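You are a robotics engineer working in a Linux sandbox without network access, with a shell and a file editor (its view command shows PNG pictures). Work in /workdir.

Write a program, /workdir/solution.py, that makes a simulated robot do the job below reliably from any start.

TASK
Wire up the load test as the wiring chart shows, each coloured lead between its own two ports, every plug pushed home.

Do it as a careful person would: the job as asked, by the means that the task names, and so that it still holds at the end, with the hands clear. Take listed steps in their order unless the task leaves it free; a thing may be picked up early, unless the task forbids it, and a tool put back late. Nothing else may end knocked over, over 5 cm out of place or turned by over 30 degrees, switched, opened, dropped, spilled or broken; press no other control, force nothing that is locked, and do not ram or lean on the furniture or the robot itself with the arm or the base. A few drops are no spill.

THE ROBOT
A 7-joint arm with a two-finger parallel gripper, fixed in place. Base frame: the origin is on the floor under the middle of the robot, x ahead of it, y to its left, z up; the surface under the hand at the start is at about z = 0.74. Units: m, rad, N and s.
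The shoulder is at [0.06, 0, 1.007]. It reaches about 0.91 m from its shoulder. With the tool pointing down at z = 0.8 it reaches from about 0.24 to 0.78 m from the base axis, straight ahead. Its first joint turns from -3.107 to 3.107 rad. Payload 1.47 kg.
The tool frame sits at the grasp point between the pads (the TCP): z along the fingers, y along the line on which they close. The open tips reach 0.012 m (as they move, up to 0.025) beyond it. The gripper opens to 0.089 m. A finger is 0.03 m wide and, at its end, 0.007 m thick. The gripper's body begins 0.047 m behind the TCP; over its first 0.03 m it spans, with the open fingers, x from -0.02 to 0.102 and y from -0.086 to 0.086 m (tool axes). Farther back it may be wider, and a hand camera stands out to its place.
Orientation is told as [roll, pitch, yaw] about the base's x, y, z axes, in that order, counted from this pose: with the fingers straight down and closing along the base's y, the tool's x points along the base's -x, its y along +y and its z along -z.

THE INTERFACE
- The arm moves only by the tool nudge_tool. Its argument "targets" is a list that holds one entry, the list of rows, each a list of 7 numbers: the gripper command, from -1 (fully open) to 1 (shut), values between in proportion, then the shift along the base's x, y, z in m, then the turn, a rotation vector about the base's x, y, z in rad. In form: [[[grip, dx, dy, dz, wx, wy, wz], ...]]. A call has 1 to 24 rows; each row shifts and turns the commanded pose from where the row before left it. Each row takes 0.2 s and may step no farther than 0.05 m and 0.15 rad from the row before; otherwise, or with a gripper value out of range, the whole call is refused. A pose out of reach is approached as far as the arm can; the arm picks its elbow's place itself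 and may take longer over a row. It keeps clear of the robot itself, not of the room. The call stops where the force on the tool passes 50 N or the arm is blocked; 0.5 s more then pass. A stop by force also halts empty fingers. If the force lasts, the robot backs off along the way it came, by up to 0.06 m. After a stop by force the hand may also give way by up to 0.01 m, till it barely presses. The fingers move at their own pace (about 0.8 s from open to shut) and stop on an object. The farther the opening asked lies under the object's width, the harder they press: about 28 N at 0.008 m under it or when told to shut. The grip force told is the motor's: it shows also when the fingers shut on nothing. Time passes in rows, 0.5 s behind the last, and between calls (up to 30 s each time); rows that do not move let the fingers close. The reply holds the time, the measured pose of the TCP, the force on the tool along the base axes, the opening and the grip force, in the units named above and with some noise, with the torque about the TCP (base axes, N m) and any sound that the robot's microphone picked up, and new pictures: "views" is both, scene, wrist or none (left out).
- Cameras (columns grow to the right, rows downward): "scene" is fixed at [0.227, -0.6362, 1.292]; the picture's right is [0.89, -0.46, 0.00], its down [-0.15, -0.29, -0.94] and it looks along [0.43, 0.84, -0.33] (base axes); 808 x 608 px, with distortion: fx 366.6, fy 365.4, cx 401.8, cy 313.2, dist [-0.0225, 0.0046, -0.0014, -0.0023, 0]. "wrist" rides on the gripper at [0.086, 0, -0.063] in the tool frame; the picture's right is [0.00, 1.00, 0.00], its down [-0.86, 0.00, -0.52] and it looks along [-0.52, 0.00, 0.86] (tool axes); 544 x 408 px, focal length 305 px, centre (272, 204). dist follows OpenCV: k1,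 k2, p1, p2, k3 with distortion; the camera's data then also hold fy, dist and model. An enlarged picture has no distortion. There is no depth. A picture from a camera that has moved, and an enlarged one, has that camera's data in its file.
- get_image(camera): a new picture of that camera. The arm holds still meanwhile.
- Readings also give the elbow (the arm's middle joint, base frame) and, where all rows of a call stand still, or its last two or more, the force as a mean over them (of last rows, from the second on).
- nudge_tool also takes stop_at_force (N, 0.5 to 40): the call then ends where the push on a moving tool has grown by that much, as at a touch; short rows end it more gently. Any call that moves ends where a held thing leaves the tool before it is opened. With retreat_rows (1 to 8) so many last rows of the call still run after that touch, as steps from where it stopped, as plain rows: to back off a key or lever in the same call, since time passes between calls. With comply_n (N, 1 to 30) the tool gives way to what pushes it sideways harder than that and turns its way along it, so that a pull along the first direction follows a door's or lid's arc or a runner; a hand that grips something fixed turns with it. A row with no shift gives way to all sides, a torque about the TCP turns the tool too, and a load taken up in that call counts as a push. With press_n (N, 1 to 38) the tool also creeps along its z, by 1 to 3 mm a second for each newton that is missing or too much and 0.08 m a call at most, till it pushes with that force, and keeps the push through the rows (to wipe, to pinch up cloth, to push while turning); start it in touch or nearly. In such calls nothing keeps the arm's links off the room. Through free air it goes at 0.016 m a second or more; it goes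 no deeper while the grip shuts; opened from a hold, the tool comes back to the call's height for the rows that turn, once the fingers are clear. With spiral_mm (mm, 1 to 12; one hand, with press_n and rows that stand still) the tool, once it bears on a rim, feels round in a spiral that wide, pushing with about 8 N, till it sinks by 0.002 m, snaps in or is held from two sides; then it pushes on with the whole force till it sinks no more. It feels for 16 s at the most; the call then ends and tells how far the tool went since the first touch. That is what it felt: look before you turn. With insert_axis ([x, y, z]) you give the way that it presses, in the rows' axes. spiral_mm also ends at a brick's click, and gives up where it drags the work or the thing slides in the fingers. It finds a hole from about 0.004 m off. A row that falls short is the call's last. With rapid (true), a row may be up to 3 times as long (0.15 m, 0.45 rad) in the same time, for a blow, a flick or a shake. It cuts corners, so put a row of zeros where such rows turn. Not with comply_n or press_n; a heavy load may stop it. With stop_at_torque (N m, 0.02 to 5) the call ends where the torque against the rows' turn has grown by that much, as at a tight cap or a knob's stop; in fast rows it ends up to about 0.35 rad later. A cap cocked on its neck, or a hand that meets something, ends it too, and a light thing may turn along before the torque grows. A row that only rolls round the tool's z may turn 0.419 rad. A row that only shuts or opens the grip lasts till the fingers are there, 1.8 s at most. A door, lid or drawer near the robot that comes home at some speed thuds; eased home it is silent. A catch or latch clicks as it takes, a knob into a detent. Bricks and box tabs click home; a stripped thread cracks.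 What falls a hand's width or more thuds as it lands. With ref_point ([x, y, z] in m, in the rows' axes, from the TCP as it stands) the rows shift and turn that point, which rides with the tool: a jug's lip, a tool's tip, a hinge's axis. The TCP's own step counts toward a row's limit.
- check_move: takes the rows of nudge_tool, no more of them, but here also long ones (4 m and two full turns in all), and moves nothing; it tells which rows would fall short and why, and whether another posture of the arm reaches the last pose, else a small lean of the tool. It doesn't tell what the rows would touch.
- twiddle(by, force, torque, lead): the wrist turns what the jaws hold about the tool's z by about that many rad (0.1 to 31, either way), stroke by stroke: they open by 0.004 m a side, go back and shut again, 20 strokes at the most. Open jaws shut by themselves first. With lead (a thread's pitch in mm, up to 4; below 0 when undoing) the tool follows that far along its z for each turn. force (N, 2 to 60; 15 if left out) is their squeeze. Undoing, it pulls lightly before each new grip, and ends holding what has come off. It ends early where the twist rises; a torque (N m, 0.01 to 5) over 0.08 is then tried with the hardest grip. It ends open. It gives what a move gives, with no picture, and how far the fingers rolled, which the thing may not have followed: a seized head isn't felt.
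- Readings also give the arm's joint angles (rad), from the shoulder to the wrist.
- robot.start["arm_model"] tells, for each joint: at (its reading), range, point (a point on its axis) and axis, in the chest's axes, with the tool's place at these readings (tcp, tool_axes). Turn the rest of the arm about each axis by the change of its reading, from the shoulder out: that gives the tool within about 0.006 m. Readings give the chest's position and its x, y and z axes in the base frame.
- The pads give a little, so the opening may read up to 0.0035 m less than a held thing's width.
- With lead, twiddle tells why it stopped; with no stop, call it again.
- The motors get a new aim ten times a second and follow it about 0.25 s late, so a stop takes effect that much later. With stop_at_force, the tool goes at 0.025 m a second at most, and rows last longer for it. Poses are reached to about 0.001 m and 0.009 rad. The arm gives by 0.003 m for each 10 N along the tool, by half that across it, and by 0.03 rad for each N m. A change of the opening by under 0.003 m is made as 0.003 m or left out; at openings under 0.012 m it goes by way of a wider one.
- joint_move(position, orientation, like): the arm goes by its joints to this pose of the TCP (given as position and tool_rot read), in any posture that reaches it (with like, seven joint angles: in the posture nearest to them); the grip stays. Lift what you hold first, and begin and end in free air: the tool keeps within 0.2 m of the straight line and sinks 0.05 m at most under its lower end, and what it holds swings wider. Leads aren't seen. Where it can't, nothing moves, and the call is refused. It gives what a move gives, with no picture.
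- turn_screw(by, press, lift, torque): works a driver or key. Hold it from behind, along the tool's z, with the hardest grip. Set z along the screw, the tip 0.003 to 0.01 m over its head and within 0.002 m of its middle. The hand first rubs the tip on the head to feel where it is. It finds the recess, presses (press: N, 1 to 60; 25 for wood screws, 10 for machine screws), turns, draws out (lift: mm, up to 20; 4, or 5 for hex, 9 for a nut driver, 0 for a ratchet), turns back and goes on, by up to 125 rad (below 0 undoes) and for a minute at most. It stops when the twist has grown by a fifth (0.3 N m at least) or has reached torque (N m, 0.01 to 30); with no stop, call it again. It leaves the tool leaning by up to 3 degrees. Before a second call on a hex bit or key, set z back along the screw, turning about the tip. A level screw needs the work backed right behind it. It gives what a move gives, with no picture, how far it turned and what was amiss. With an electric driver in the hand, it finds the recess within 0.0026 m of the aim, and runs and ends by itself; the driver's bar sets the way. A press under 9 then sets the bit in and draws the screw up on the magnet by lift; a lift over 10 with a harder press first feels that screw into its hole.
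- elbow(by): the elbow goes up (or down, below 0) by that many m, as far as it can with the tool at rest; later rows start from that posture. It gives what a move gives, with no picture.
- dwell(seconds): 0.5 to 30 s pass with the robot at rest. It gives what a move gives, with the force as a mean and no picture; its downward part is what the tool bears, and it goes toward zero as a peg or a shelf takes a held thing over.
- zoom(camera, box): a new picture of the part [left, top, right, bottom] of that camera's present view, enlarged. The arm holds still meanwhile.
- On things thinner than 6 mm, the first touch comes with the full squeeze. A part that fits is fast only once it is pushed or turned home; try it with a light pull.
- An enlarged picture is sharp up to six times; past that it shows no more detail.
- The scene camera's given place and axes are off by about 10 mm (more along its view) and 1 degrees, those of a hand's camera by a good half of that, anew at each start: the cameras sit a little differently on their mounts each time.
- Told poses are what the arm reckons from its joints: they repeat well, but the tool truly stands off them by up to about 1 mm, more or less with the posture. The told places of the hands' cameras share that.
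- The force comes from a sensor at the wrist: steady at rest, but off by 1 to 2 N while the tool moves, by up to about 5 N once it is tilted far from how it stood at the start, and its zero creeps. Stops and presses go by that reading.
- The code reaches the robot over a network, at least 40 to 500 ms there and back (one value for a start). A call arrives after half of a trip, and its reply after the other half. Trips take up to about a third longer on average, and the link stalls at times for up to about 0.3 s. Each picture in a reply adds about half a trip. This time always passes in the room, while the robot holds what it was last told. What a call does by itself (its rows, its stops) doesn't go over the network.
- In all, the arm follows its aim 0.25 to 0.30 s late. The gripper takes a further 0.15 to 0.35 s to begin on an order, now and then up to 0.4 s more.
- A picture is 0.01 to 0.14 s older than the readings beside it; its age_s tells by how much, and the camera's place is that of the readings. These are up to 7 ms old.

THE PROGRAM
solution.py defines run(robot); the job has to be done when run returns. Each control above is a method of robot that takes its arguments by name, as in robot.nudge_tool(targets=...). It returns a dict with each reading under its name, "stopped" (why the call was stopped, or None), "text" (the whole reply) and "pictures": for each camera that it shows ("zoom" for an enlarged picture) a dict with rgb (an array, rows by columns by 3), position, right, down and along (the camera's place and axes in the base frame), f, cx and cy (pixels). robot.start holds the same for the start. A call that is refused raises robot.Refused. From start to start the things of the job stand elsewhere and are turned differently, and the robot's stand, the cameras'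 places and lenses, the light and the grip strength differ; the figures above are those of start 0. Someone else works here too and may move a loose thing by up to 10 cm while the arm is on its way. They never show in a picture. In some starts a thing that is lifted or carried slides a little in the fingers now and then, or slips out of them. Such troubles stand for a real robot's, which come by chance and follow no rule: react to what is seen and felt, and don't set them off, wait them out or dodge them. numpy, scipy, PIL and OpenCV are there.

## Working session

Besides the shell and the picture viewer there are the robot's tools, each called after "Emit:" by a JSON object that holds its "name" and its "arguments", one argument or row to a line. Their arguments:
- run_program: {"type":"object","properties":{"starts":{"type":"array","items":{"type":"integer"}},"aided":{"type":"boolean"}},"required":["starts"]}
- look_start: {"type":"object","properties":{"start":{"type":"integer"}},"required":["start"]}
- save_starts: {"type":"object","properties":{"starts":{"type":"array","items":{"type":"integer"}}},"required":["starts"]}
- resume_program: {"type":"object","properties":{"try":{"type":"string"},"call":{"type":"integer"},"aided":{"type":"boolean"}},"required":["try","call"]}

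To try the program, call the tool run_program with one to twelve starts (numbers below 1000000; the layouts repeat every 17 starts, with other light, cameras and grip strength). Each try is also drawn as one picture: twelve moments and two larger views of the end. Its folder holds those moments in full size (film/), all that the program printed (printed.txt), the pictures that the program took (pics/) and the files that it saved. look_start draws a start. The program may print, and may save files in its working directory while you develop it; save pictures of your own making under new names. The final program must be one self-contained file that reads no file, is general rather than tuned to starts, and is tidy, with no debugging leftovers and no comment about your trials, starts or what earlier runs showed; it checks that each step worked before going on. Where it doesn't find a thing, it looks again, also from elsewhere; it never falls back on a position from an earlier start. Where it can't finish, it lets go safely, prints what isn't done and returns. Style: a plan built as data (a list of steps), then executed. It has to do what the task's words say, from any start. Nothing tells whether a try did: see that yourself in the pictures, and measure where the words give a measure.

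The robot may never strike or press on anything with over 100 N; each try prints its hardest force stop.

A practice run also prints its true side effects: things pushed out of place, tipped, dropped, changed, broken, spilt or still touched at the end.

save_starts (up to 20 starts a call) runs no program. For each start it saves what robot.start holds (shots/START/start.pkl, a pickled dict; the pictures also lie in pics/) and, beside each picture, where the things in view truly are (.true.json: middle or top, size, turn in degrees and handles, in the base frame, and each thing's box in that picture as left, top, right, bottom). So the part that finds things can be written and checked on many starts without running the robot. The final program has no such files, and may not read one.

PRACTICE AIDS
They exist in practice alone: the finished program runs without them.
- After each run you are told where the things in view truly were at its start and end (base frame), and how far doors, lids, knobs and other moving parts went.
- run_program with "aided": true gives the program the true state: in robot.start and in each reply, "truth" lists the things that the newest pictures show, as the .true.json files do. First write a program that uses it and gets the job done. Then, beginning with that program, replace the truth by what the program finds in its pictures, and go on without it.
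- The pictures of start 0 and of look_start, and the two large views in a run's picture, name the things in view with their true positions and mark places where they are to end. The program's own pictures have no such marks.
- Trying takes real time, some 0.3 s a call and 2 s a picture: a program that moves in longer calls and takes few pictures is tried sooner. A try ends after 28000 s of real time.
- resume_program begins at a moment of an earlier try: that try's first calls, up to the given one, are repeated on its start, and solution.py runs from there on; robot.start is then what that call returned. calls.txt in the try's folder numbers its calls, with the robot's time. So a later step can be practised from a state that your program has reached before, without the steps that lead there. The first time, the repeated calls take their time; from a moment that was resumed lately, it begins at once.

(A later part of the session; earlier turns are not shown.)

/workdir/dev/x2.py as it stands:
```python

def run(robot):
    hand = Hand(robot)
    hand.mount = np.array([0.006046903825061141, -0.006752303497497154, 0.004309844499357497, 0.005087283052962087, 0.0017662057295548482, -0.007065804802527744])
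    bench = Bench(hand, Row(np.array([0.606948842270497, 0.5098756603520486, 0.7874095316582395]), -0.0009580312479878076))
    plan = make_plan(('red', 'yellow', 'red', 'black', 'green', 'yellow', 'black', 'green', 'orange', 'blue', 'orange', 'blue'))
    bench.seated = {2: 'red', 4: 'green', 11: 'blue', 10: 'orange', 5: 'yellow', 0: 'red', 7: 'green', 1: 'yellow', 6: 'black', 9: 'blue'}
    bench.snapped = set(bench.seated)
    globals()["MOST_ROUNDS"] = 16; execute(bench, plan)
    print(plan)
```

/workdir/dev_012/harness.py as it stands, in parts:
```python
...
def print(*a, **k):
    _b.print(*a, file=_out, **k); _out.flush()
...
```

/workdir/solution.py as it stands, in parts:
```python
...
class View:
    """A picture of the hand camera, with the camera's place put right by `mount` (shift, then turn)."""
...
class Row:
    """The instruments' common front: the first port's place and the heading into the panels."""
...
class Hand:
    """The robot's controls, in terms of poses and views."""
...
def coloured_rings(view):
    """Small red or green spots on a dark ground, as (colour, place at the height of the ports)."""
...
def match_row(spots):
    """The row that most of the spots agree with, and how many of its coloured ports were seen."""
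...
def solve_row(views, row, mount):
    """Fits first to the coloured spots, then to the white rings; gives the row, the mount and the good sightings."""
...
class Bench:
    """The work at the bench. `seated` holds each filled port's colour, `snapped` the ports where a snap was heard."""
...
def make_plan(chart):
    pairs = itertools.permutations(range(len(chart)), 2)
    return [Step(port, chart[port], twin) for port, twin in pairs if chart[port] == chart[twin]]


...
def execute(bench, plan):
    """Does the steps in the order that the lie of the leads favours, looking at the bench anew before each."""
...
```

View /workdir/runs/031_start95/film.png

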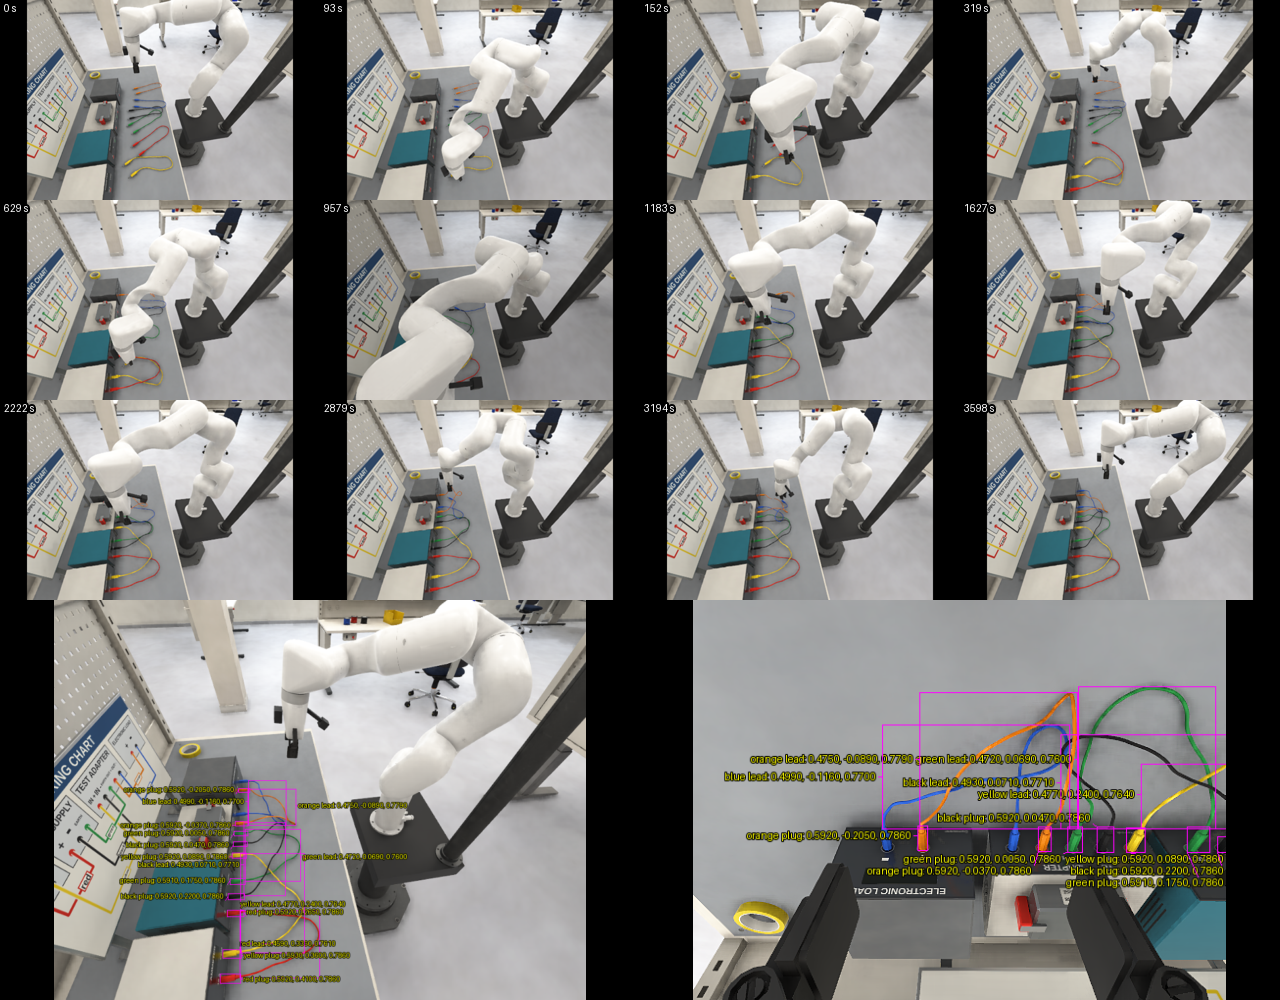

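```bash
cd /workdir && cat > dev/t61.py <<'EOF'
import sys
r, a, b = sys.argv[1], int(sys.argv[2]), int(sys.argv[3])
L = [l.split() for l in open(f'runs/{r}/calls.txt') if l[0].isdigit()]
code = dict(nudge_tool='', dwell='d', get_image='I', zoom='Z', joint_move='J', check_move='c', elbow='e')
out = ''; last = 0; line = []
for n, t, _, name in L:
    n, t = int(n), float(t)
    if a <= n <= b:
        line.append(code[name] if code[name] else '%.0f' % (t - last) if t - last > 1.5 else '.')
    last = t
import re
s = ' '.join(line); print(s)
EOF
head -3 runs/031_start95/calls.txt; python - <<'EOF'
import glob, os, json, numpy as np
num = lambda f: int(os.path.basename(f).split("_")[0])
for r,a,b in (('95',778,2000),('100',905,1655)):
    L = [l.split() for l in open(f'/workdir/runs/031_start{r}/calls.txt') if l[0].isdigit()]
    calls=[int(l[0]) for l in L if l[3] in('get_image','zoom')]
    P=[f for f in sorted(glob.glob(f"/workdir/runs/031_start{r}/pics/*.json"), key=num) if num(f)>0]
    print(r,len(calls),len(P))
    out=[];prev=0
    for c,f in zip(calls,P):
        if a<=num(f)<=b:
            z=json.load(open(f))['position'][2]
            if c-prev>7 or z<0.99: out.append(f"{num(f)}/c{c}(+{c-prev},z{z:.2f}{'Z' if 'zoom' in f else ''})")
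        prev=c
    print(' '.join(out))
EOF
```

```text
1 1.3 s joint_move
2 3.2 s nudge_tool
3 4.4 s dwell
95 333 333
778/c721(+22,z1.04Z) 831/c773(+33,z1.07) 880/c820(+31,z1.07) 917/c857(+21,z1.07) 955/c894(+21,z1.07) 999/c937(+27,z1.07) 1021/c958(+5,z0.88) 1024/c961(+3,z0.86) 1039/c976(+15,z1.07) 1062/c998(+5,z0.88) 1065/c1001(+3,z0.86) 1080/c1016(+15,z1.07) 1119/c1054(+21,z1.07) 1155/c1090(+20,z1.07) 1177/c1111(+5,z0.89) 1180/c1114(+3,z0.87) 1200/c1134(+20,z1.07) 1221/c1155(+5,z0.89) 1224/c1158(+3,z0.87) 1242/c1175(+17,z1.07) 1278/c1211(+20,z1.07) 1316/c1248(+21,z1.07) 1354/c1285(+21,z1.07) 1391/c1322(+21,z1.07) 1432/c1362(+24,z1.07) 1469/c1399(+21,z1.07) 1491/c1420(+5,z0.89) 1494/c1423(+3,z0.87) 1514/c1443(+20,z0.94Z) 1517/c1446(+3,z0.86Z) 1533/c1462(+16,z1.04Z) 1553/c1482(+14,z1.07) 1575/c1503(+5,z0.89) 1578/c1506(+3,z0.87) 1598/c1526(+20,z1.07) 1650/c1577(+35,z0.97) 1655/c1582(+5,z0.97) 1660/c1587(+5,z0.97) 1665/c1592(+5,z0.97) 1670/c1597(+5,z0.96) 1675/c1602(+5,z0.97) 1713/c1640(+38,z0.94) 1718/c1645(+5,z0.94) 1723/c1650(+5,z0.95) 1728/c1655(+5,z0.96) 1733/c1660(+5,z0.97) 1738/c1665(+5,z0.97) 1776/c1702(+37,z0.99) 1815/c1741(+22,z1.07) 1853/c1778(+21,z1.07) 1890/c1815(+21,z1.07) 1911/c1836(+5,z0.89) 1914/c1839(+3,z0.87) 1924/c1848(+9,z0.93Z) 1927/c1851(+3,z0.86Z) 1952/c1876(+25,z1.04Z) 1985/c1909(+27,z1.04Z)
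100 295 295
905/c845(+22,z1.04Z) 934/c873(+9,z0.89) 937/c876(+3,z0.87) 946/c885(+9,z1.07) 983/c921(+20,z1.07) 1003/c941(+4,z0.89) 1006/c944(+3,z0.87) 1017/c955(+11,z1.07) 1038/c975(+4,z0.89) 1041/c978(+3,z0.87) 1052/c989(+11,z1.07) 1089/c1025(+20,z1.07) 1109/c1045(+4,z0.89) 1112/c1048(+3,z0.87) 1123/c1059(+11,z1.07) 1144/c1079(+4,z0.89) 1147/c1082(+3,z0.87) 1158/c1093(+11,z1.07) 1207/c1141(+32,z1.07) 1227/c1161(+4,z0.89) 1230/c1164(+3,z0.87) 1258/c1191(+27,z1.07) 1278/c1211(+4,z0.89) 1281/c1214(+3,z0.87) 1292/c1225(+11,z1.07) 1329/c1261(+20,z1.07) 1349/c1281(+4,z0.89) 1352/c1284(+3,z0.87) 1384/c1315(+31,z1.07) 1405/c1336(+5,z0.89) 1408/c1339(+3,z0.87) 1417/c1348(+9,z1.07) 1466/c1396(+32,z1.07) 1486/c1416(+4,z0.89) 1490/c1419(+3,z0.87) 1521/c1450(+31,z1.07) 1541/c1470(+4,z0.89) 1544/c1473(+3,z0.87) 1555/c1484(+11,z1.07) 1593/c1521(+21,z1.07) 1613/c1541(+4,z0.89) 1616/c1544(+3,z0.87) 1626/c1554(+10,z0.94Z) 1629/c1557(+3,z0.85Z) 1652/c1579(+22,z1.04Z)
```

```bash
cd /workdir && cat > dev/t62.py <<'EOF'
import sys, glob, json, cv2, numpy as np
r, cols, w = sys.argv[1], int(sys.argv[2]), int(sys.argv[3])
tiles = []
for n in sys.argv[4:]:
    f = glob.glob(f'runs/{r}/pics/{int(n):03d}_*.png')[0]
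    print(n, json.load(open(f[:-3] + 'json'))['position'])
    t = cv2.resize(cv2.imread(f)[::-1, ::-1], (w, w * 3 // 4)); cv2.putText(t, n, (3, 14), 0, .5, (0, 255, 255), 1); tiles.append(t)
while len(tiles) % cols: tiles.append(tiles[0] * 0)
cv2.imwrite('v/a.png', np.vstack([np.hstack(tiles[i:i + cols]) for i in range(0, len(tiles), cols)]))
EOF
python dev/t62.py 031_start95 3 520 1517 1533 1578 1604 1650 1660 1675 1713 1728 1738 1776 1779; python dev/t61.py 031_start95 1540 1745
```

```text
1517 [0.4558, -0.2557, 0.8623]
1533 [0.5181, -0.2551, 1.0356]
1578 [0.4345, -0.1536, 0.8715]
1604 [0.3333, -0.0095, 1.0659]
1650 [0.449, -0.2183, 0.9733]
1660 [0.434, -0.1734, 0.966]
1675 [0.4387, -0.166, 0.9674]
1713 [0.4222, -0.0743, 0.9377]
1728 [0.4384, -0.0841, 0.9634]
1738 [0.448, -0.0828, 0.9732]
1776 [0.3552, -0.0553, 0.9916]
1779 [0.4122, -0.1693, 1.0666]
2 d I J 3 c 3 2 . . 3 2 2 . . 2 3 2 . . 2 2 2 . 2 2 . . . 2 . . . 2 J . d I . J . d I . J . d I . J . d I . J . d I . J . d I 6 2 J . . 2 2 2 2 2 . . 3 . . . . . . 3 . . . . . . 2 . . . . . . 2 J . d I 2 J . d I . J . d I . J . d I . J . d I . J . d I 2 J 3 . 2 2 2 2 2 2 2 2 2 . . . . . 3 . . . . . . . 2 . . . . . 2 J 2 d I 2 d I J 2 d I J . d I 3 d I 2 d I 10 c 3 2 . 2 6 . 2 2 . . 2 4 2 . 5 . J . d I 2 d I 2
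```

View /workdir/v/a.png

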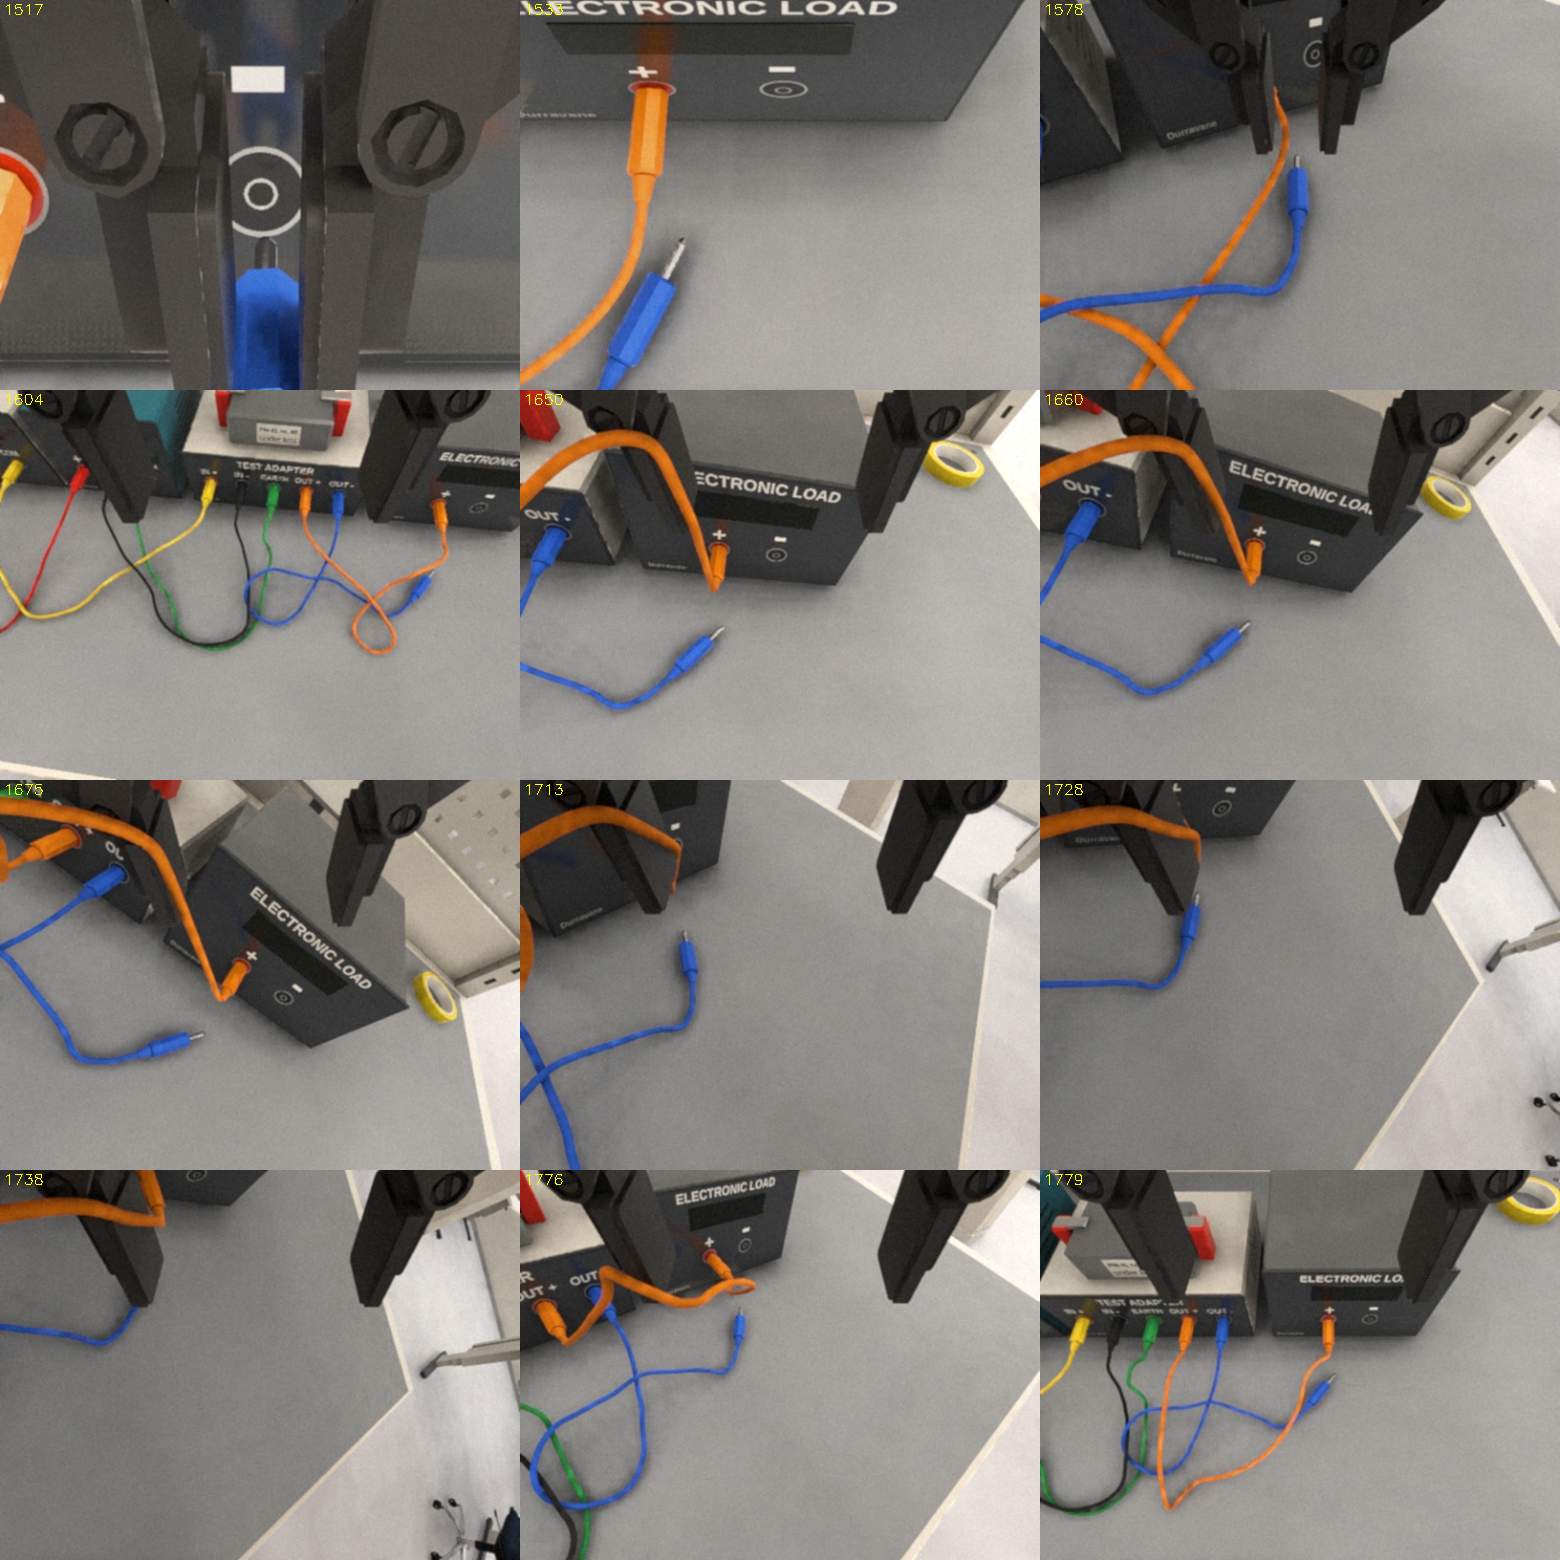

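```bash
cd /workdir && python dev/t61.py 031_start100 1 1600 | sed 's/Z/Z\n/g' | awk 'length>60' | cut -c1-1900 | sed 's/d I/I/g'
```

```text
J 3 I 3 I 3 I 2 I 2 I 2 J 2 I 2 I 2 I 3 I 4 I 2 I 3 I 2 I J 2 I 2 I J 2 c I . I 3 2 . . . 4 6 2 d Z
 2 I 2 I 2 I 3 I J 2 I 2 I J 2 c I 2 I 3 2 . 2 . 4 5 d Z
 3 I 2 I 2 I 2 I J 2 I 2 I J 2 c I . I 3 2 . . . 4 2 d Z
 2 I 2 I 2 I 2 I J 2 I 2 I 9 c I . I 3 2 . . . 4 6 6 . d Z
 3 I 2 I 2 I 2 I J 2 I 2 I J 2 c I . I 3 2 . 2 . 4 3 d Z
 2 I 2 I 2 I 2 I J 2 I 2 I 9 c I . I 3 2 . . . 4 4 d Z
 2 I 2 I 2 I 2 I J 2 I 2 I J 2 c I . I 3 2 . . . 4 6 5 d Z
 3 I 2 I 2 I 2 I J 2 I 2 I 10 c I . I 3 2 . . . 4 6 2 d Z
 . J 2 I 2 I 2 I 2 I J 2 I 2 I 9 c I . I 3 2 . . . 4 4 d Z
 3 I 2 I 2 I 2 I J 2 I 2 I J 2 c I . I 3 2 . . . 4 6 5 d Z
 . I 2 I 2 I 2 I J 2 I 2 I 8 c 3 2 . 2 3 2 2 . . 2 3 . . 4 2 I 2 I 2 I 2 I J . I 2 I 9 c 3 2 . . 4 2 2 . . 2 3 . . 4 . J 2 I 2 I 2 I 2 I J . I 2 I J 3 c . c 3 2 . . 4 . 3 . 2 2 . . . . . . . . . . . . . . 2 . . . . . . . . . . . . . J 2 I 2 I 2 I 2 I J 2 I 2 I J 3 c I . I 3 2 . . . 4 3 d Z
 2 I 2 I 2 I 2 I J 2 I 2 I J 3 c 2 J 2 c I 2 I . 2 . . . 4 3 I 2 I 3 I 2 I J 2 I 2 I J 3 c 3 2 . . 2 2 2 . . 2 3 . . 4 3 I 2 I 2 I 2 I J . I 2 I 8 c I . I . 2 . . . 4 . J 2 I 2 I 3 I 2 I J 2 I 3 I 8 c I . I . 2 . 2 . 4 . J 2 I 2 I 2 I 2 I J . I 2 I 8 c 3 2 . 2 2 2 . . 2 3 . . 4 . J 2 I 2 I 2 I 2 I J 2 I 2 I 8 c I . I . 2 . . 2 4 . J 2 I 2 I 2 I 2 I J . I 2 I 8 c I . I 2 2 . . . 4 . J 2 I 2 I 2 I 2 I J 2 I 2 I J 2 c 3 2 . . . 2 3 . . 4 2 c 3 2 . . 2 2 2 . 2 2 4 . . 4 3 I 2 I 2 I 2 I J 2 I 2 I 8 c I . I 3 . . . 2 2 . 2 . . 4 3 . 4 2 . . 2 3 . . 4 . J 2 I 2 I 2 I 2 I J . I 2 I 8 c I . I . 2 . . 2 4 . J 2 I 2 I 2 I 2 I J . I 2 I J 3 c 3 2 . . 3 2 3 . . 2 3 . . 4 3 I 2 I 2 I 2 I J 2 I 2 I 8 c I . I 3 2 . . 2 2 . 2 2 2 . 4 2 . 4 2 2 4 2 . . 2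 3 . 2 4 . J 3 I 2 I 3 I 2 I J 2 I 2 I J 2 c I 2 I . 2 . . . 4 3 I 2 I 3 I 2 I J 2 I 2 I J 2 c 3 2 . . . 2 3 . 2 4 2 c 3 2 . . 4 2 2 . 2 2 3 . 2 5 3 I 2 I 3 I 2 I J 2 I 2 I 8 c I . I 3 2 . . 2 . . . 2 2 . . 3 2 . . 3 2 . . . 2 2 . . 4 . J 2 I 2 I 2 I 2 I J . I 2 I 7 c I . I . 2 . . . 4 . J 2 I 2 I 2 I 2 I J 2 I 2 I 7 c 4 . . . 3 2 2 . 2 2 3 . 2 4 . J 2 I 2 I 3 I 2 I J 2 I 2 I 8 c I . I 3 2 . . . 4 6 5 d Z
```

```bash
cd /workdir && python dev/t62.py 031_start100 4 400 937 1006 1041 1112 1147 1230 1281 1352 1408 1490 1544 1616 >/dev/null
```

```text
(no output)
```

View /workdir/v/a.png

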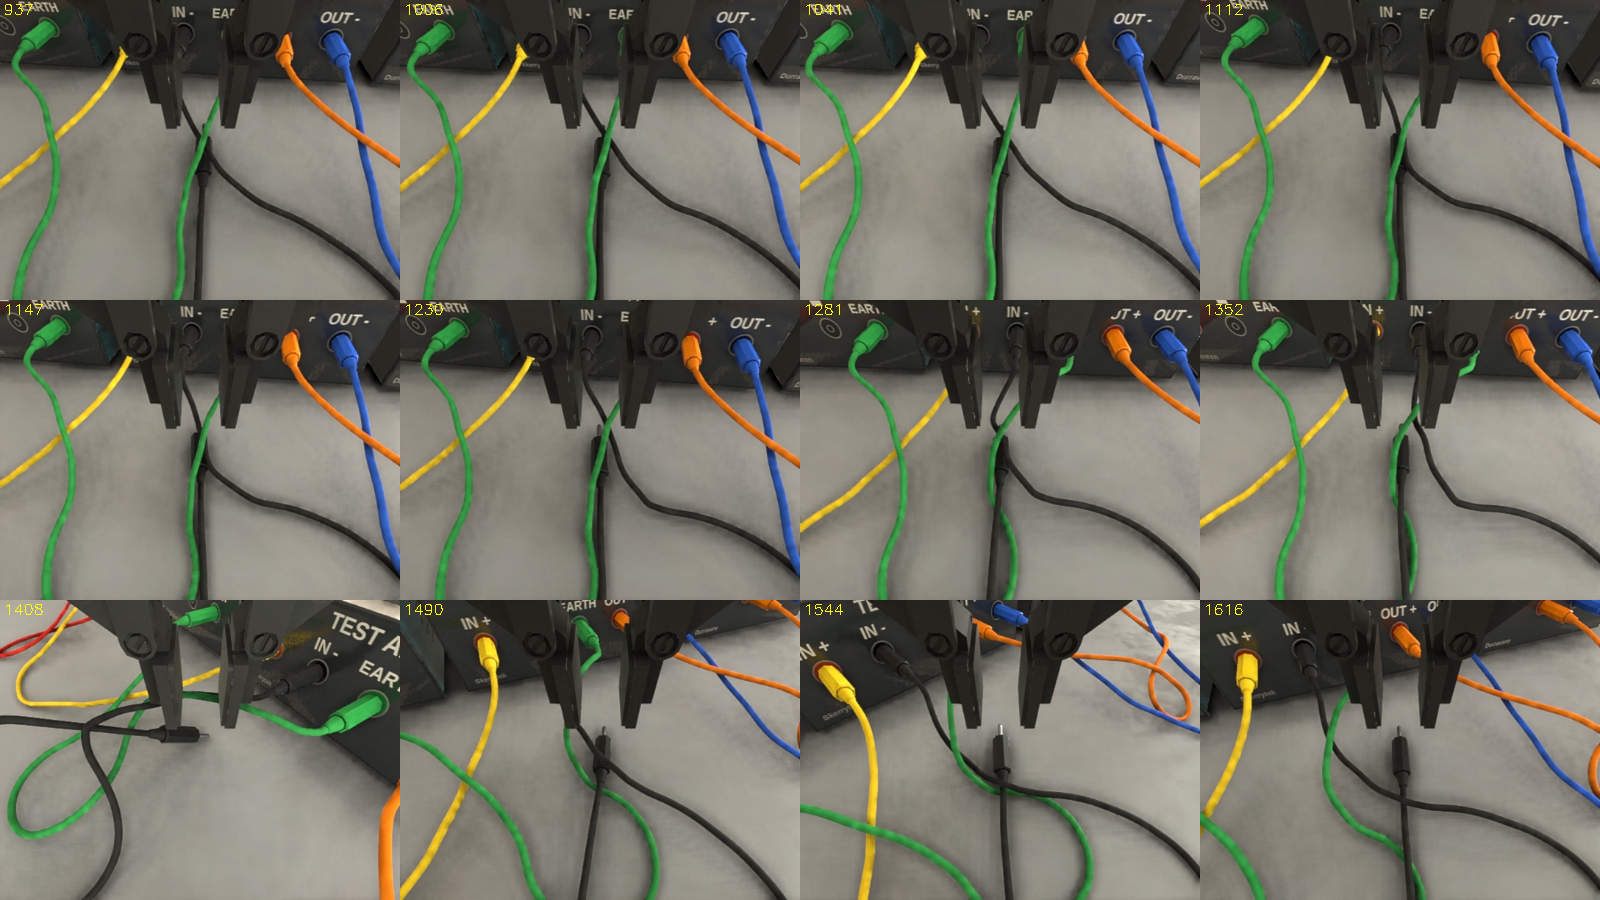

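```bash
cd /workdir && cat > dev/mky.py <<'EOF'
# usage: mky.py run 'open ports' ['statement'] -> dev solution.py that continues an unlogged try
exec(open('dev/lib2.py').read())
import glob, json
num = lambda f: int(os.path.basename(f).split("_")[0])
def pic(f):
    j = json.load(open(f)); j['rgb'] = cv2.imread(f[:-4] + 'png')[..., ::-1].copy(); return j
r = 'runs/' + sys.argv[1]
zs = sorted(glob.glob(r + '/pics/*_zoom.json'), key=num)
ws = [f for f in sorted(glob.glob(r + '/pics/*_wrist.json'), key=num) if 0 < num(f) < num(zs[0])]
spots = []
for k, f in enumerate(ws):
    spots += coloured_rings(View(pic(f), np.zeros(6))); row, count = match_row(spots)
    if count == 7: break
row, mount, good = solve_row([View(pic(f), np.zeros(6)) for f in ws[k + 1:k + 7]], row, np.zeros(6))
chart = ('red', 'yellow', 'red', 'black', 'green', 'yellow', 'black', 'green', 'orange', 'blue', 'orange', 'blue')
seated = {p: c for p, c in enumerate(chart) if p not in eval(sys.argv[2])}
open('dev/x2.py', 'w').write(f'''
def run(robot):
    print(robot.start["text"])
    hand = Hand(robot)
    hand.mount = np.array({mount.tolist()})
    bench = Bench(hand, Row(np.array({row.origin.tolist()}), {row.yaw}))
    plan = make_plan({chart})
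    bench.seated = {seated}
    bench.snapped = set(bench.seated)
    {sys.argv[3] if len(sys.argv) > 3 else 'execute(bench, plan)'}
    print(plan)
''')
os.system('cd /workdir/dev; (for f in p[0-9]_*.py x2.py harness.py hooks.py; do cat $f; echo; echo; done) > ../solution.py; cat x2.py')
EOF
awk '$1>=745 && $1<=800 {printf "%s:%s:%s ", $1,$2,substr($4,1,5)}' runs/031_start100/calls.txt; echo; python - <<'EOF'
import glob, os, json
num = lambda f: int(os.path.basename(f).split("_")[0])
L = [l.split() for l in open('/workdir/runs/031_start100/calls.txt') if l[0].isdigit()]
calls=[int(l[0]) for l in L if l[3] in('get_image','zoom')]
P=[num(f) for f in sorted(glob.glob("/workdir/runs/031_start100/pics/*.json"), key=num) if num(f)>0]
print([(c,p) for c,p in zip(calls,P) if 640<c<850])
EOF
```

```text
745:1273.3:check 746:1276.0:nudge 747:1278.1:nudge 748:1279.0:nudge 749:1280.3:nudge 750:1284.0:nudge 751:1285.1:nudge 752:1288.5:nudge 753:1289.4:nudge 754:1291.2:nudge 755:1292.8:nudge 756:1293.8:nudge 757:1295.0:nudge 758:1296.0:nudge 759:1297.0:nudge 760:1297.9:nudge 761:1298.8:nudge 762:1299.7:nudge 763:1301.2:nudge 764:1302.1:nudge 765:1303.0:nudge 766:1303.9:nudge 767:1304.8:nudge 768:1305.7:nudge 769:1306.6:nudge 770:1308.3:nudge 771:1309.2:nudge 772:1310.1:nudge 773:1311.0:nudge 774:1311.9:nudge 775:1312.8:nudge 776:1313.7:nudge 777:1314.6:nudge 778:1315.5:nudge 779:1316.4:nudge 780:1317.3:nudge 781:1318.2:nudge 782:1319.1:nudge 783:1320.1:nudge 784:1327.2:joint 785:1329.3:nudge 786:1330.4:dwell 787:1330.6:get_i 788:1333.1:nudge 789:1334.2:dwell 790:1334.3:get_i 791:1336.2:nudge 792:1337.4:dwell 793:1337.5:get_i 794:1339.6:nudge 795:1340.7:dwell 796:1340.9:get_i 797:1348.1:joint 798:1349.9:nudge 799:1351.2:dwell 800:1351.5:get_i 
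[(649, 704), (652, 707), (655, 710), (658, 713), (661, 716), (665, 720), (668, 723), (687, 743), (690, 746), (693, 749), (696, 752), (700, 756), (703, 759), (724, 781), (727, 784), (730, 787), (733, 790), (737, 794), (740, 797), (787, 845), (790, 848), (793, 852), (796, 855), (800, 859), (803, 862), (808, 867), (811, 870), (820, 879), (823, 882), (845, 905), (848, 908)]
```

```bash
cd /workdir && cat > solution.py <<'EOF'
def run(robot):
    print(robot.start["text"][:900])
    print(robot.dwell(seconds=0.5)["text"][:300])
    robot.get_image(camera="wrist")
    robot.get_image(camera="scene")
EOF
```

```text
(no output)
```

Emit:
{"name": "resume_program", "arguments": {
  "try": "031_start100",
  "call": 752
}}

```text
start 100: the program ran to its end; ended at 1290 s after 3 calls; force stops 0; side effects: wj yellow lead a is still touched; picture: runs/032_start100/film.png
truly, at the start (base frame, m): red lead middle [0.185, 0.326, 0.742]; red plug middle [0.229, 0.461, 0.746], turned -32.0 degrees; red plug middle [0.287, 0.425, 0.746], turned -32.0 degrees; yellow lead middle [0.12, 0.394, 0.742]; yellow plug middle [0.124, 0.537, 0.746], turned -15.0 degrees; yellow plug middle [0.19, 0.518, 0.746], turned -15.0 degrees; black lead middle [0.385, 0.181, 0.742]; black plug middle [0.445, 0.309, 0.746], turned -39.0 degrees; black plug middle [0.498, 0.267, 0.746], turned -39.0 degrees; green lead middle [0.292, 0.369, 0.742]; green plug middle [0.345, 0.507, 0.746], turned -63.0 degrees; green plug middle [0.377, 0.447, 0.746], turned -63.0 degrees; orange lead middle [0.581, -0.032, 0.742]; orange plug middle [0.633, 0.1, 0.746], turned -35.0 degrees; orange plug middle [0.688, 0.061, 0.746], turned -35.0 degrees; blue lead middle [0.455, 0.117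, 0.742]
truly, at the end (base frame, m): red lead middle [0.212, 0.53, 0.762]; red plug middle [0.337, 0.571, 0.786], turned -45.0 degrees; red plug middle [0.235, 0.674, 0.786], turned -45.0 degrees; yellow lead middle [0.263, 0.385, 0.752]; yellow plug middle [0.15, 0.523, 0.747], turned -26.0 degrees; yellow plug middle [0.461, 0.446, 0.786], turned -45.0 degrees; black lead middle [0.431, 0.263, 0.751]; black plug middle [0.449, 0.334, 0.746], turned -40.0 degrees; black plug middle [0.492, 0.417, 0.786], turned -45.0 degrees; green lead middle [0.385, 0.347, 0.762]; green plug middle [0.401, 0.507, 0.786], turned -45.0 degrees; green plug middle [0.521, 0.387, 0.786], turned -45.0 degrees; orange lead middle [0.534, 0.212, 0.769]; orange plug middle [0.551, 0.358, 0.786], turned 137.0 degrees; orange plug middle [0.67, 0.239, 0.786], turned -45.0 degrees; blue lead middle [0.538, 0.193, 0.764]
clock: 1288.5
position: [0.1491, 0.5245, 0.7663]
tool_rot: [-0.003, -0.053, 1.113]
contact_force: [0.4, -1.0, 0.5]
torque: [0.15, 0.08, 0.03]
opening: 0.0125
finger_force: 27.7
joint angles: [2.056, 0.607, -0.675, 2.012, 0.578, 0.667, 3.046]
elbow: [-0.005, 0.1929, 1.2238]
joints allow a turn about the tool's z of: [0.0, -6.283]
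chest position: [-0.0001, -0.0, 1.0071]
chest axes: [[1.0, 0.0, 0.0], [0.0, 1.0, 0.0], [0.0, 0.0, 1.0]]
stopped in row 12: the force on the tool changed by as much as was asked; the commanded pose now lies on the row's line, as far along as the tool got
clock: 1289.6
position: [0.1491, 0.5245, 0.7663]
tool_rot: [-0.004, -0.051, 1.114]
contact_force: [0.3, -1.0, 0.4]
mean force: [0.23, -0.79, 0.26]
torque: [0.13, 0.07, 0.02]
opening: 0.0125
finger_force: 28.3
joint angles: [2.056, 0.607, -0.675, 2.012, 0.578, 0.667, 3.046]
elbow: [-0.005, 0.1929, 1.
```

Emit:
{"name": "resume_program", "arguments": {
  "try": "031_start100",
  "call": 783
}}

```text
start 100: the program ran to its end; ended at 1322 s after 3 calls; force stops 0; side effects: none; picture: runs/033_start100/film.png
truly, at the start (base frame, m): red lead middle [0.185, 0.326, 0.742]; red plug middle [0.229, 0.461, 0.746], turned -32.0 degrees; red plug middle [0.287, 0.425, 0.746], turned -32.0 degrees; yellow lead middle [0.12, 0.394, 0.742]; yellow plug middle [0.124, 0.537, 0.746], turned -15.0 degrees; yellow plug middle [0.19, 0.518, 0.746], turned -15.0 degrees; black lead middle [0.385, 0.181, 0.742]; black plug middle [0.445, 0.309, 0.746], turned -39.0 degrees; black plug middle [0.498, 0.267, 0.746], turned -39.0 degrees; green lead middle [0.292, 0.369, 0.742]; green plug middle [0.345, 0.507, 0.746], turned -63.0 degrees; green plug middle [0.377, 0.447, 0.746], turned -63.0 degrees; orange lead middle [0.581, -0.032, 0.742]; orange plug middle [0.633, 0.1, 0.746], turned -35.0 degrees; orange plug middle [0.688, 0.061, 0.746], turned -35.0 degrees; blue lead middle [0.455, 0.117, 0.742]
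truly, at the end (base frame, m): red lead middle [0.212, 0.53, 0.762]; red plug middle [0.337, 0.571, 0.786], turned -45.0 degrees; red plug middle [0.235, 0.674, 0.786], turned -45.0 degrees; yellow lead middle [0.266, 0.381, 0.751]; yellow plug middle [0.15, 0.525, 0.746], turned -6.0 degrees; yellow plug middle [0.461, 0.446, 0.786], turned -45.0 degrees; black lead middle [0.431, 0.263, 0.751]; black plug middle [0.449, 0.334, 0.746], turned -40.0 degrees; black plug middle [0.492, 0.417, 0.786], turned -45.0 degrees; green lead middle [0.385, 0.347, 0.762]; green plug middle [0.401, 0.507, 0.786], turned -45.0 degrees; green plug middle [0.521, 0.387, 0.786], turned -45.0 degrees; orange lead middle [0.534, 0.212, 0.769]; orange plug middle [0.551, 0.358, 0.786], turned 137.0 degrees; orange plug middle [0.67, 0.239, 0.786], turned -45.0 degrees; blue lead middle [0.538, 0.193, 0.764]
clock: 1320.1
position: [0.1491, 0.5245, 0.7877]
tool_rot: [-0.002, -0.053, 1.11]
contact_force: [0.2, -1.0, 0.2]
torque: [0.15, 0.05, 0.01]
opening: 0.0888
finger_force: 0.1
joint angles: [2.101, 0.572, -0.735, 2.012, 0.555, 0.712, 3.063]
elbow: [-0.007, 0.1829, 1.2318]
out of reach, approached as far as the arm can: row 1 (row 1: the arm would meet the robot's body; short by 0.036 m and 0.0 rad)
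joints allow a turn about the tool's z of: [0.0, -6.283]
chest position: [-0.0001, -0.0, 1.0071]
chest axes: [[1.0, 0.0, 0.0], [0.0, 1.0, 0.0], [0.0, 0.0, 1.0]]
clock: 1321.2
position: [0.1491, 0.5245, 0.7877]
tool_rot: [-0.002, -0.053, 1.11]
contact_force: [0.4, -0.8, 0.3]
mean force: [0.3, -0.71, 0.24]
torque: [0.12, 0.08, 0.01]
opening: 0.0888
finger_force: 0.0
joint angles: [2.101, 0.572, -0.735, 2.012, 0.555, 0.712, 3.063]
elbow: [-0.007, 0.1829, 1.231
```

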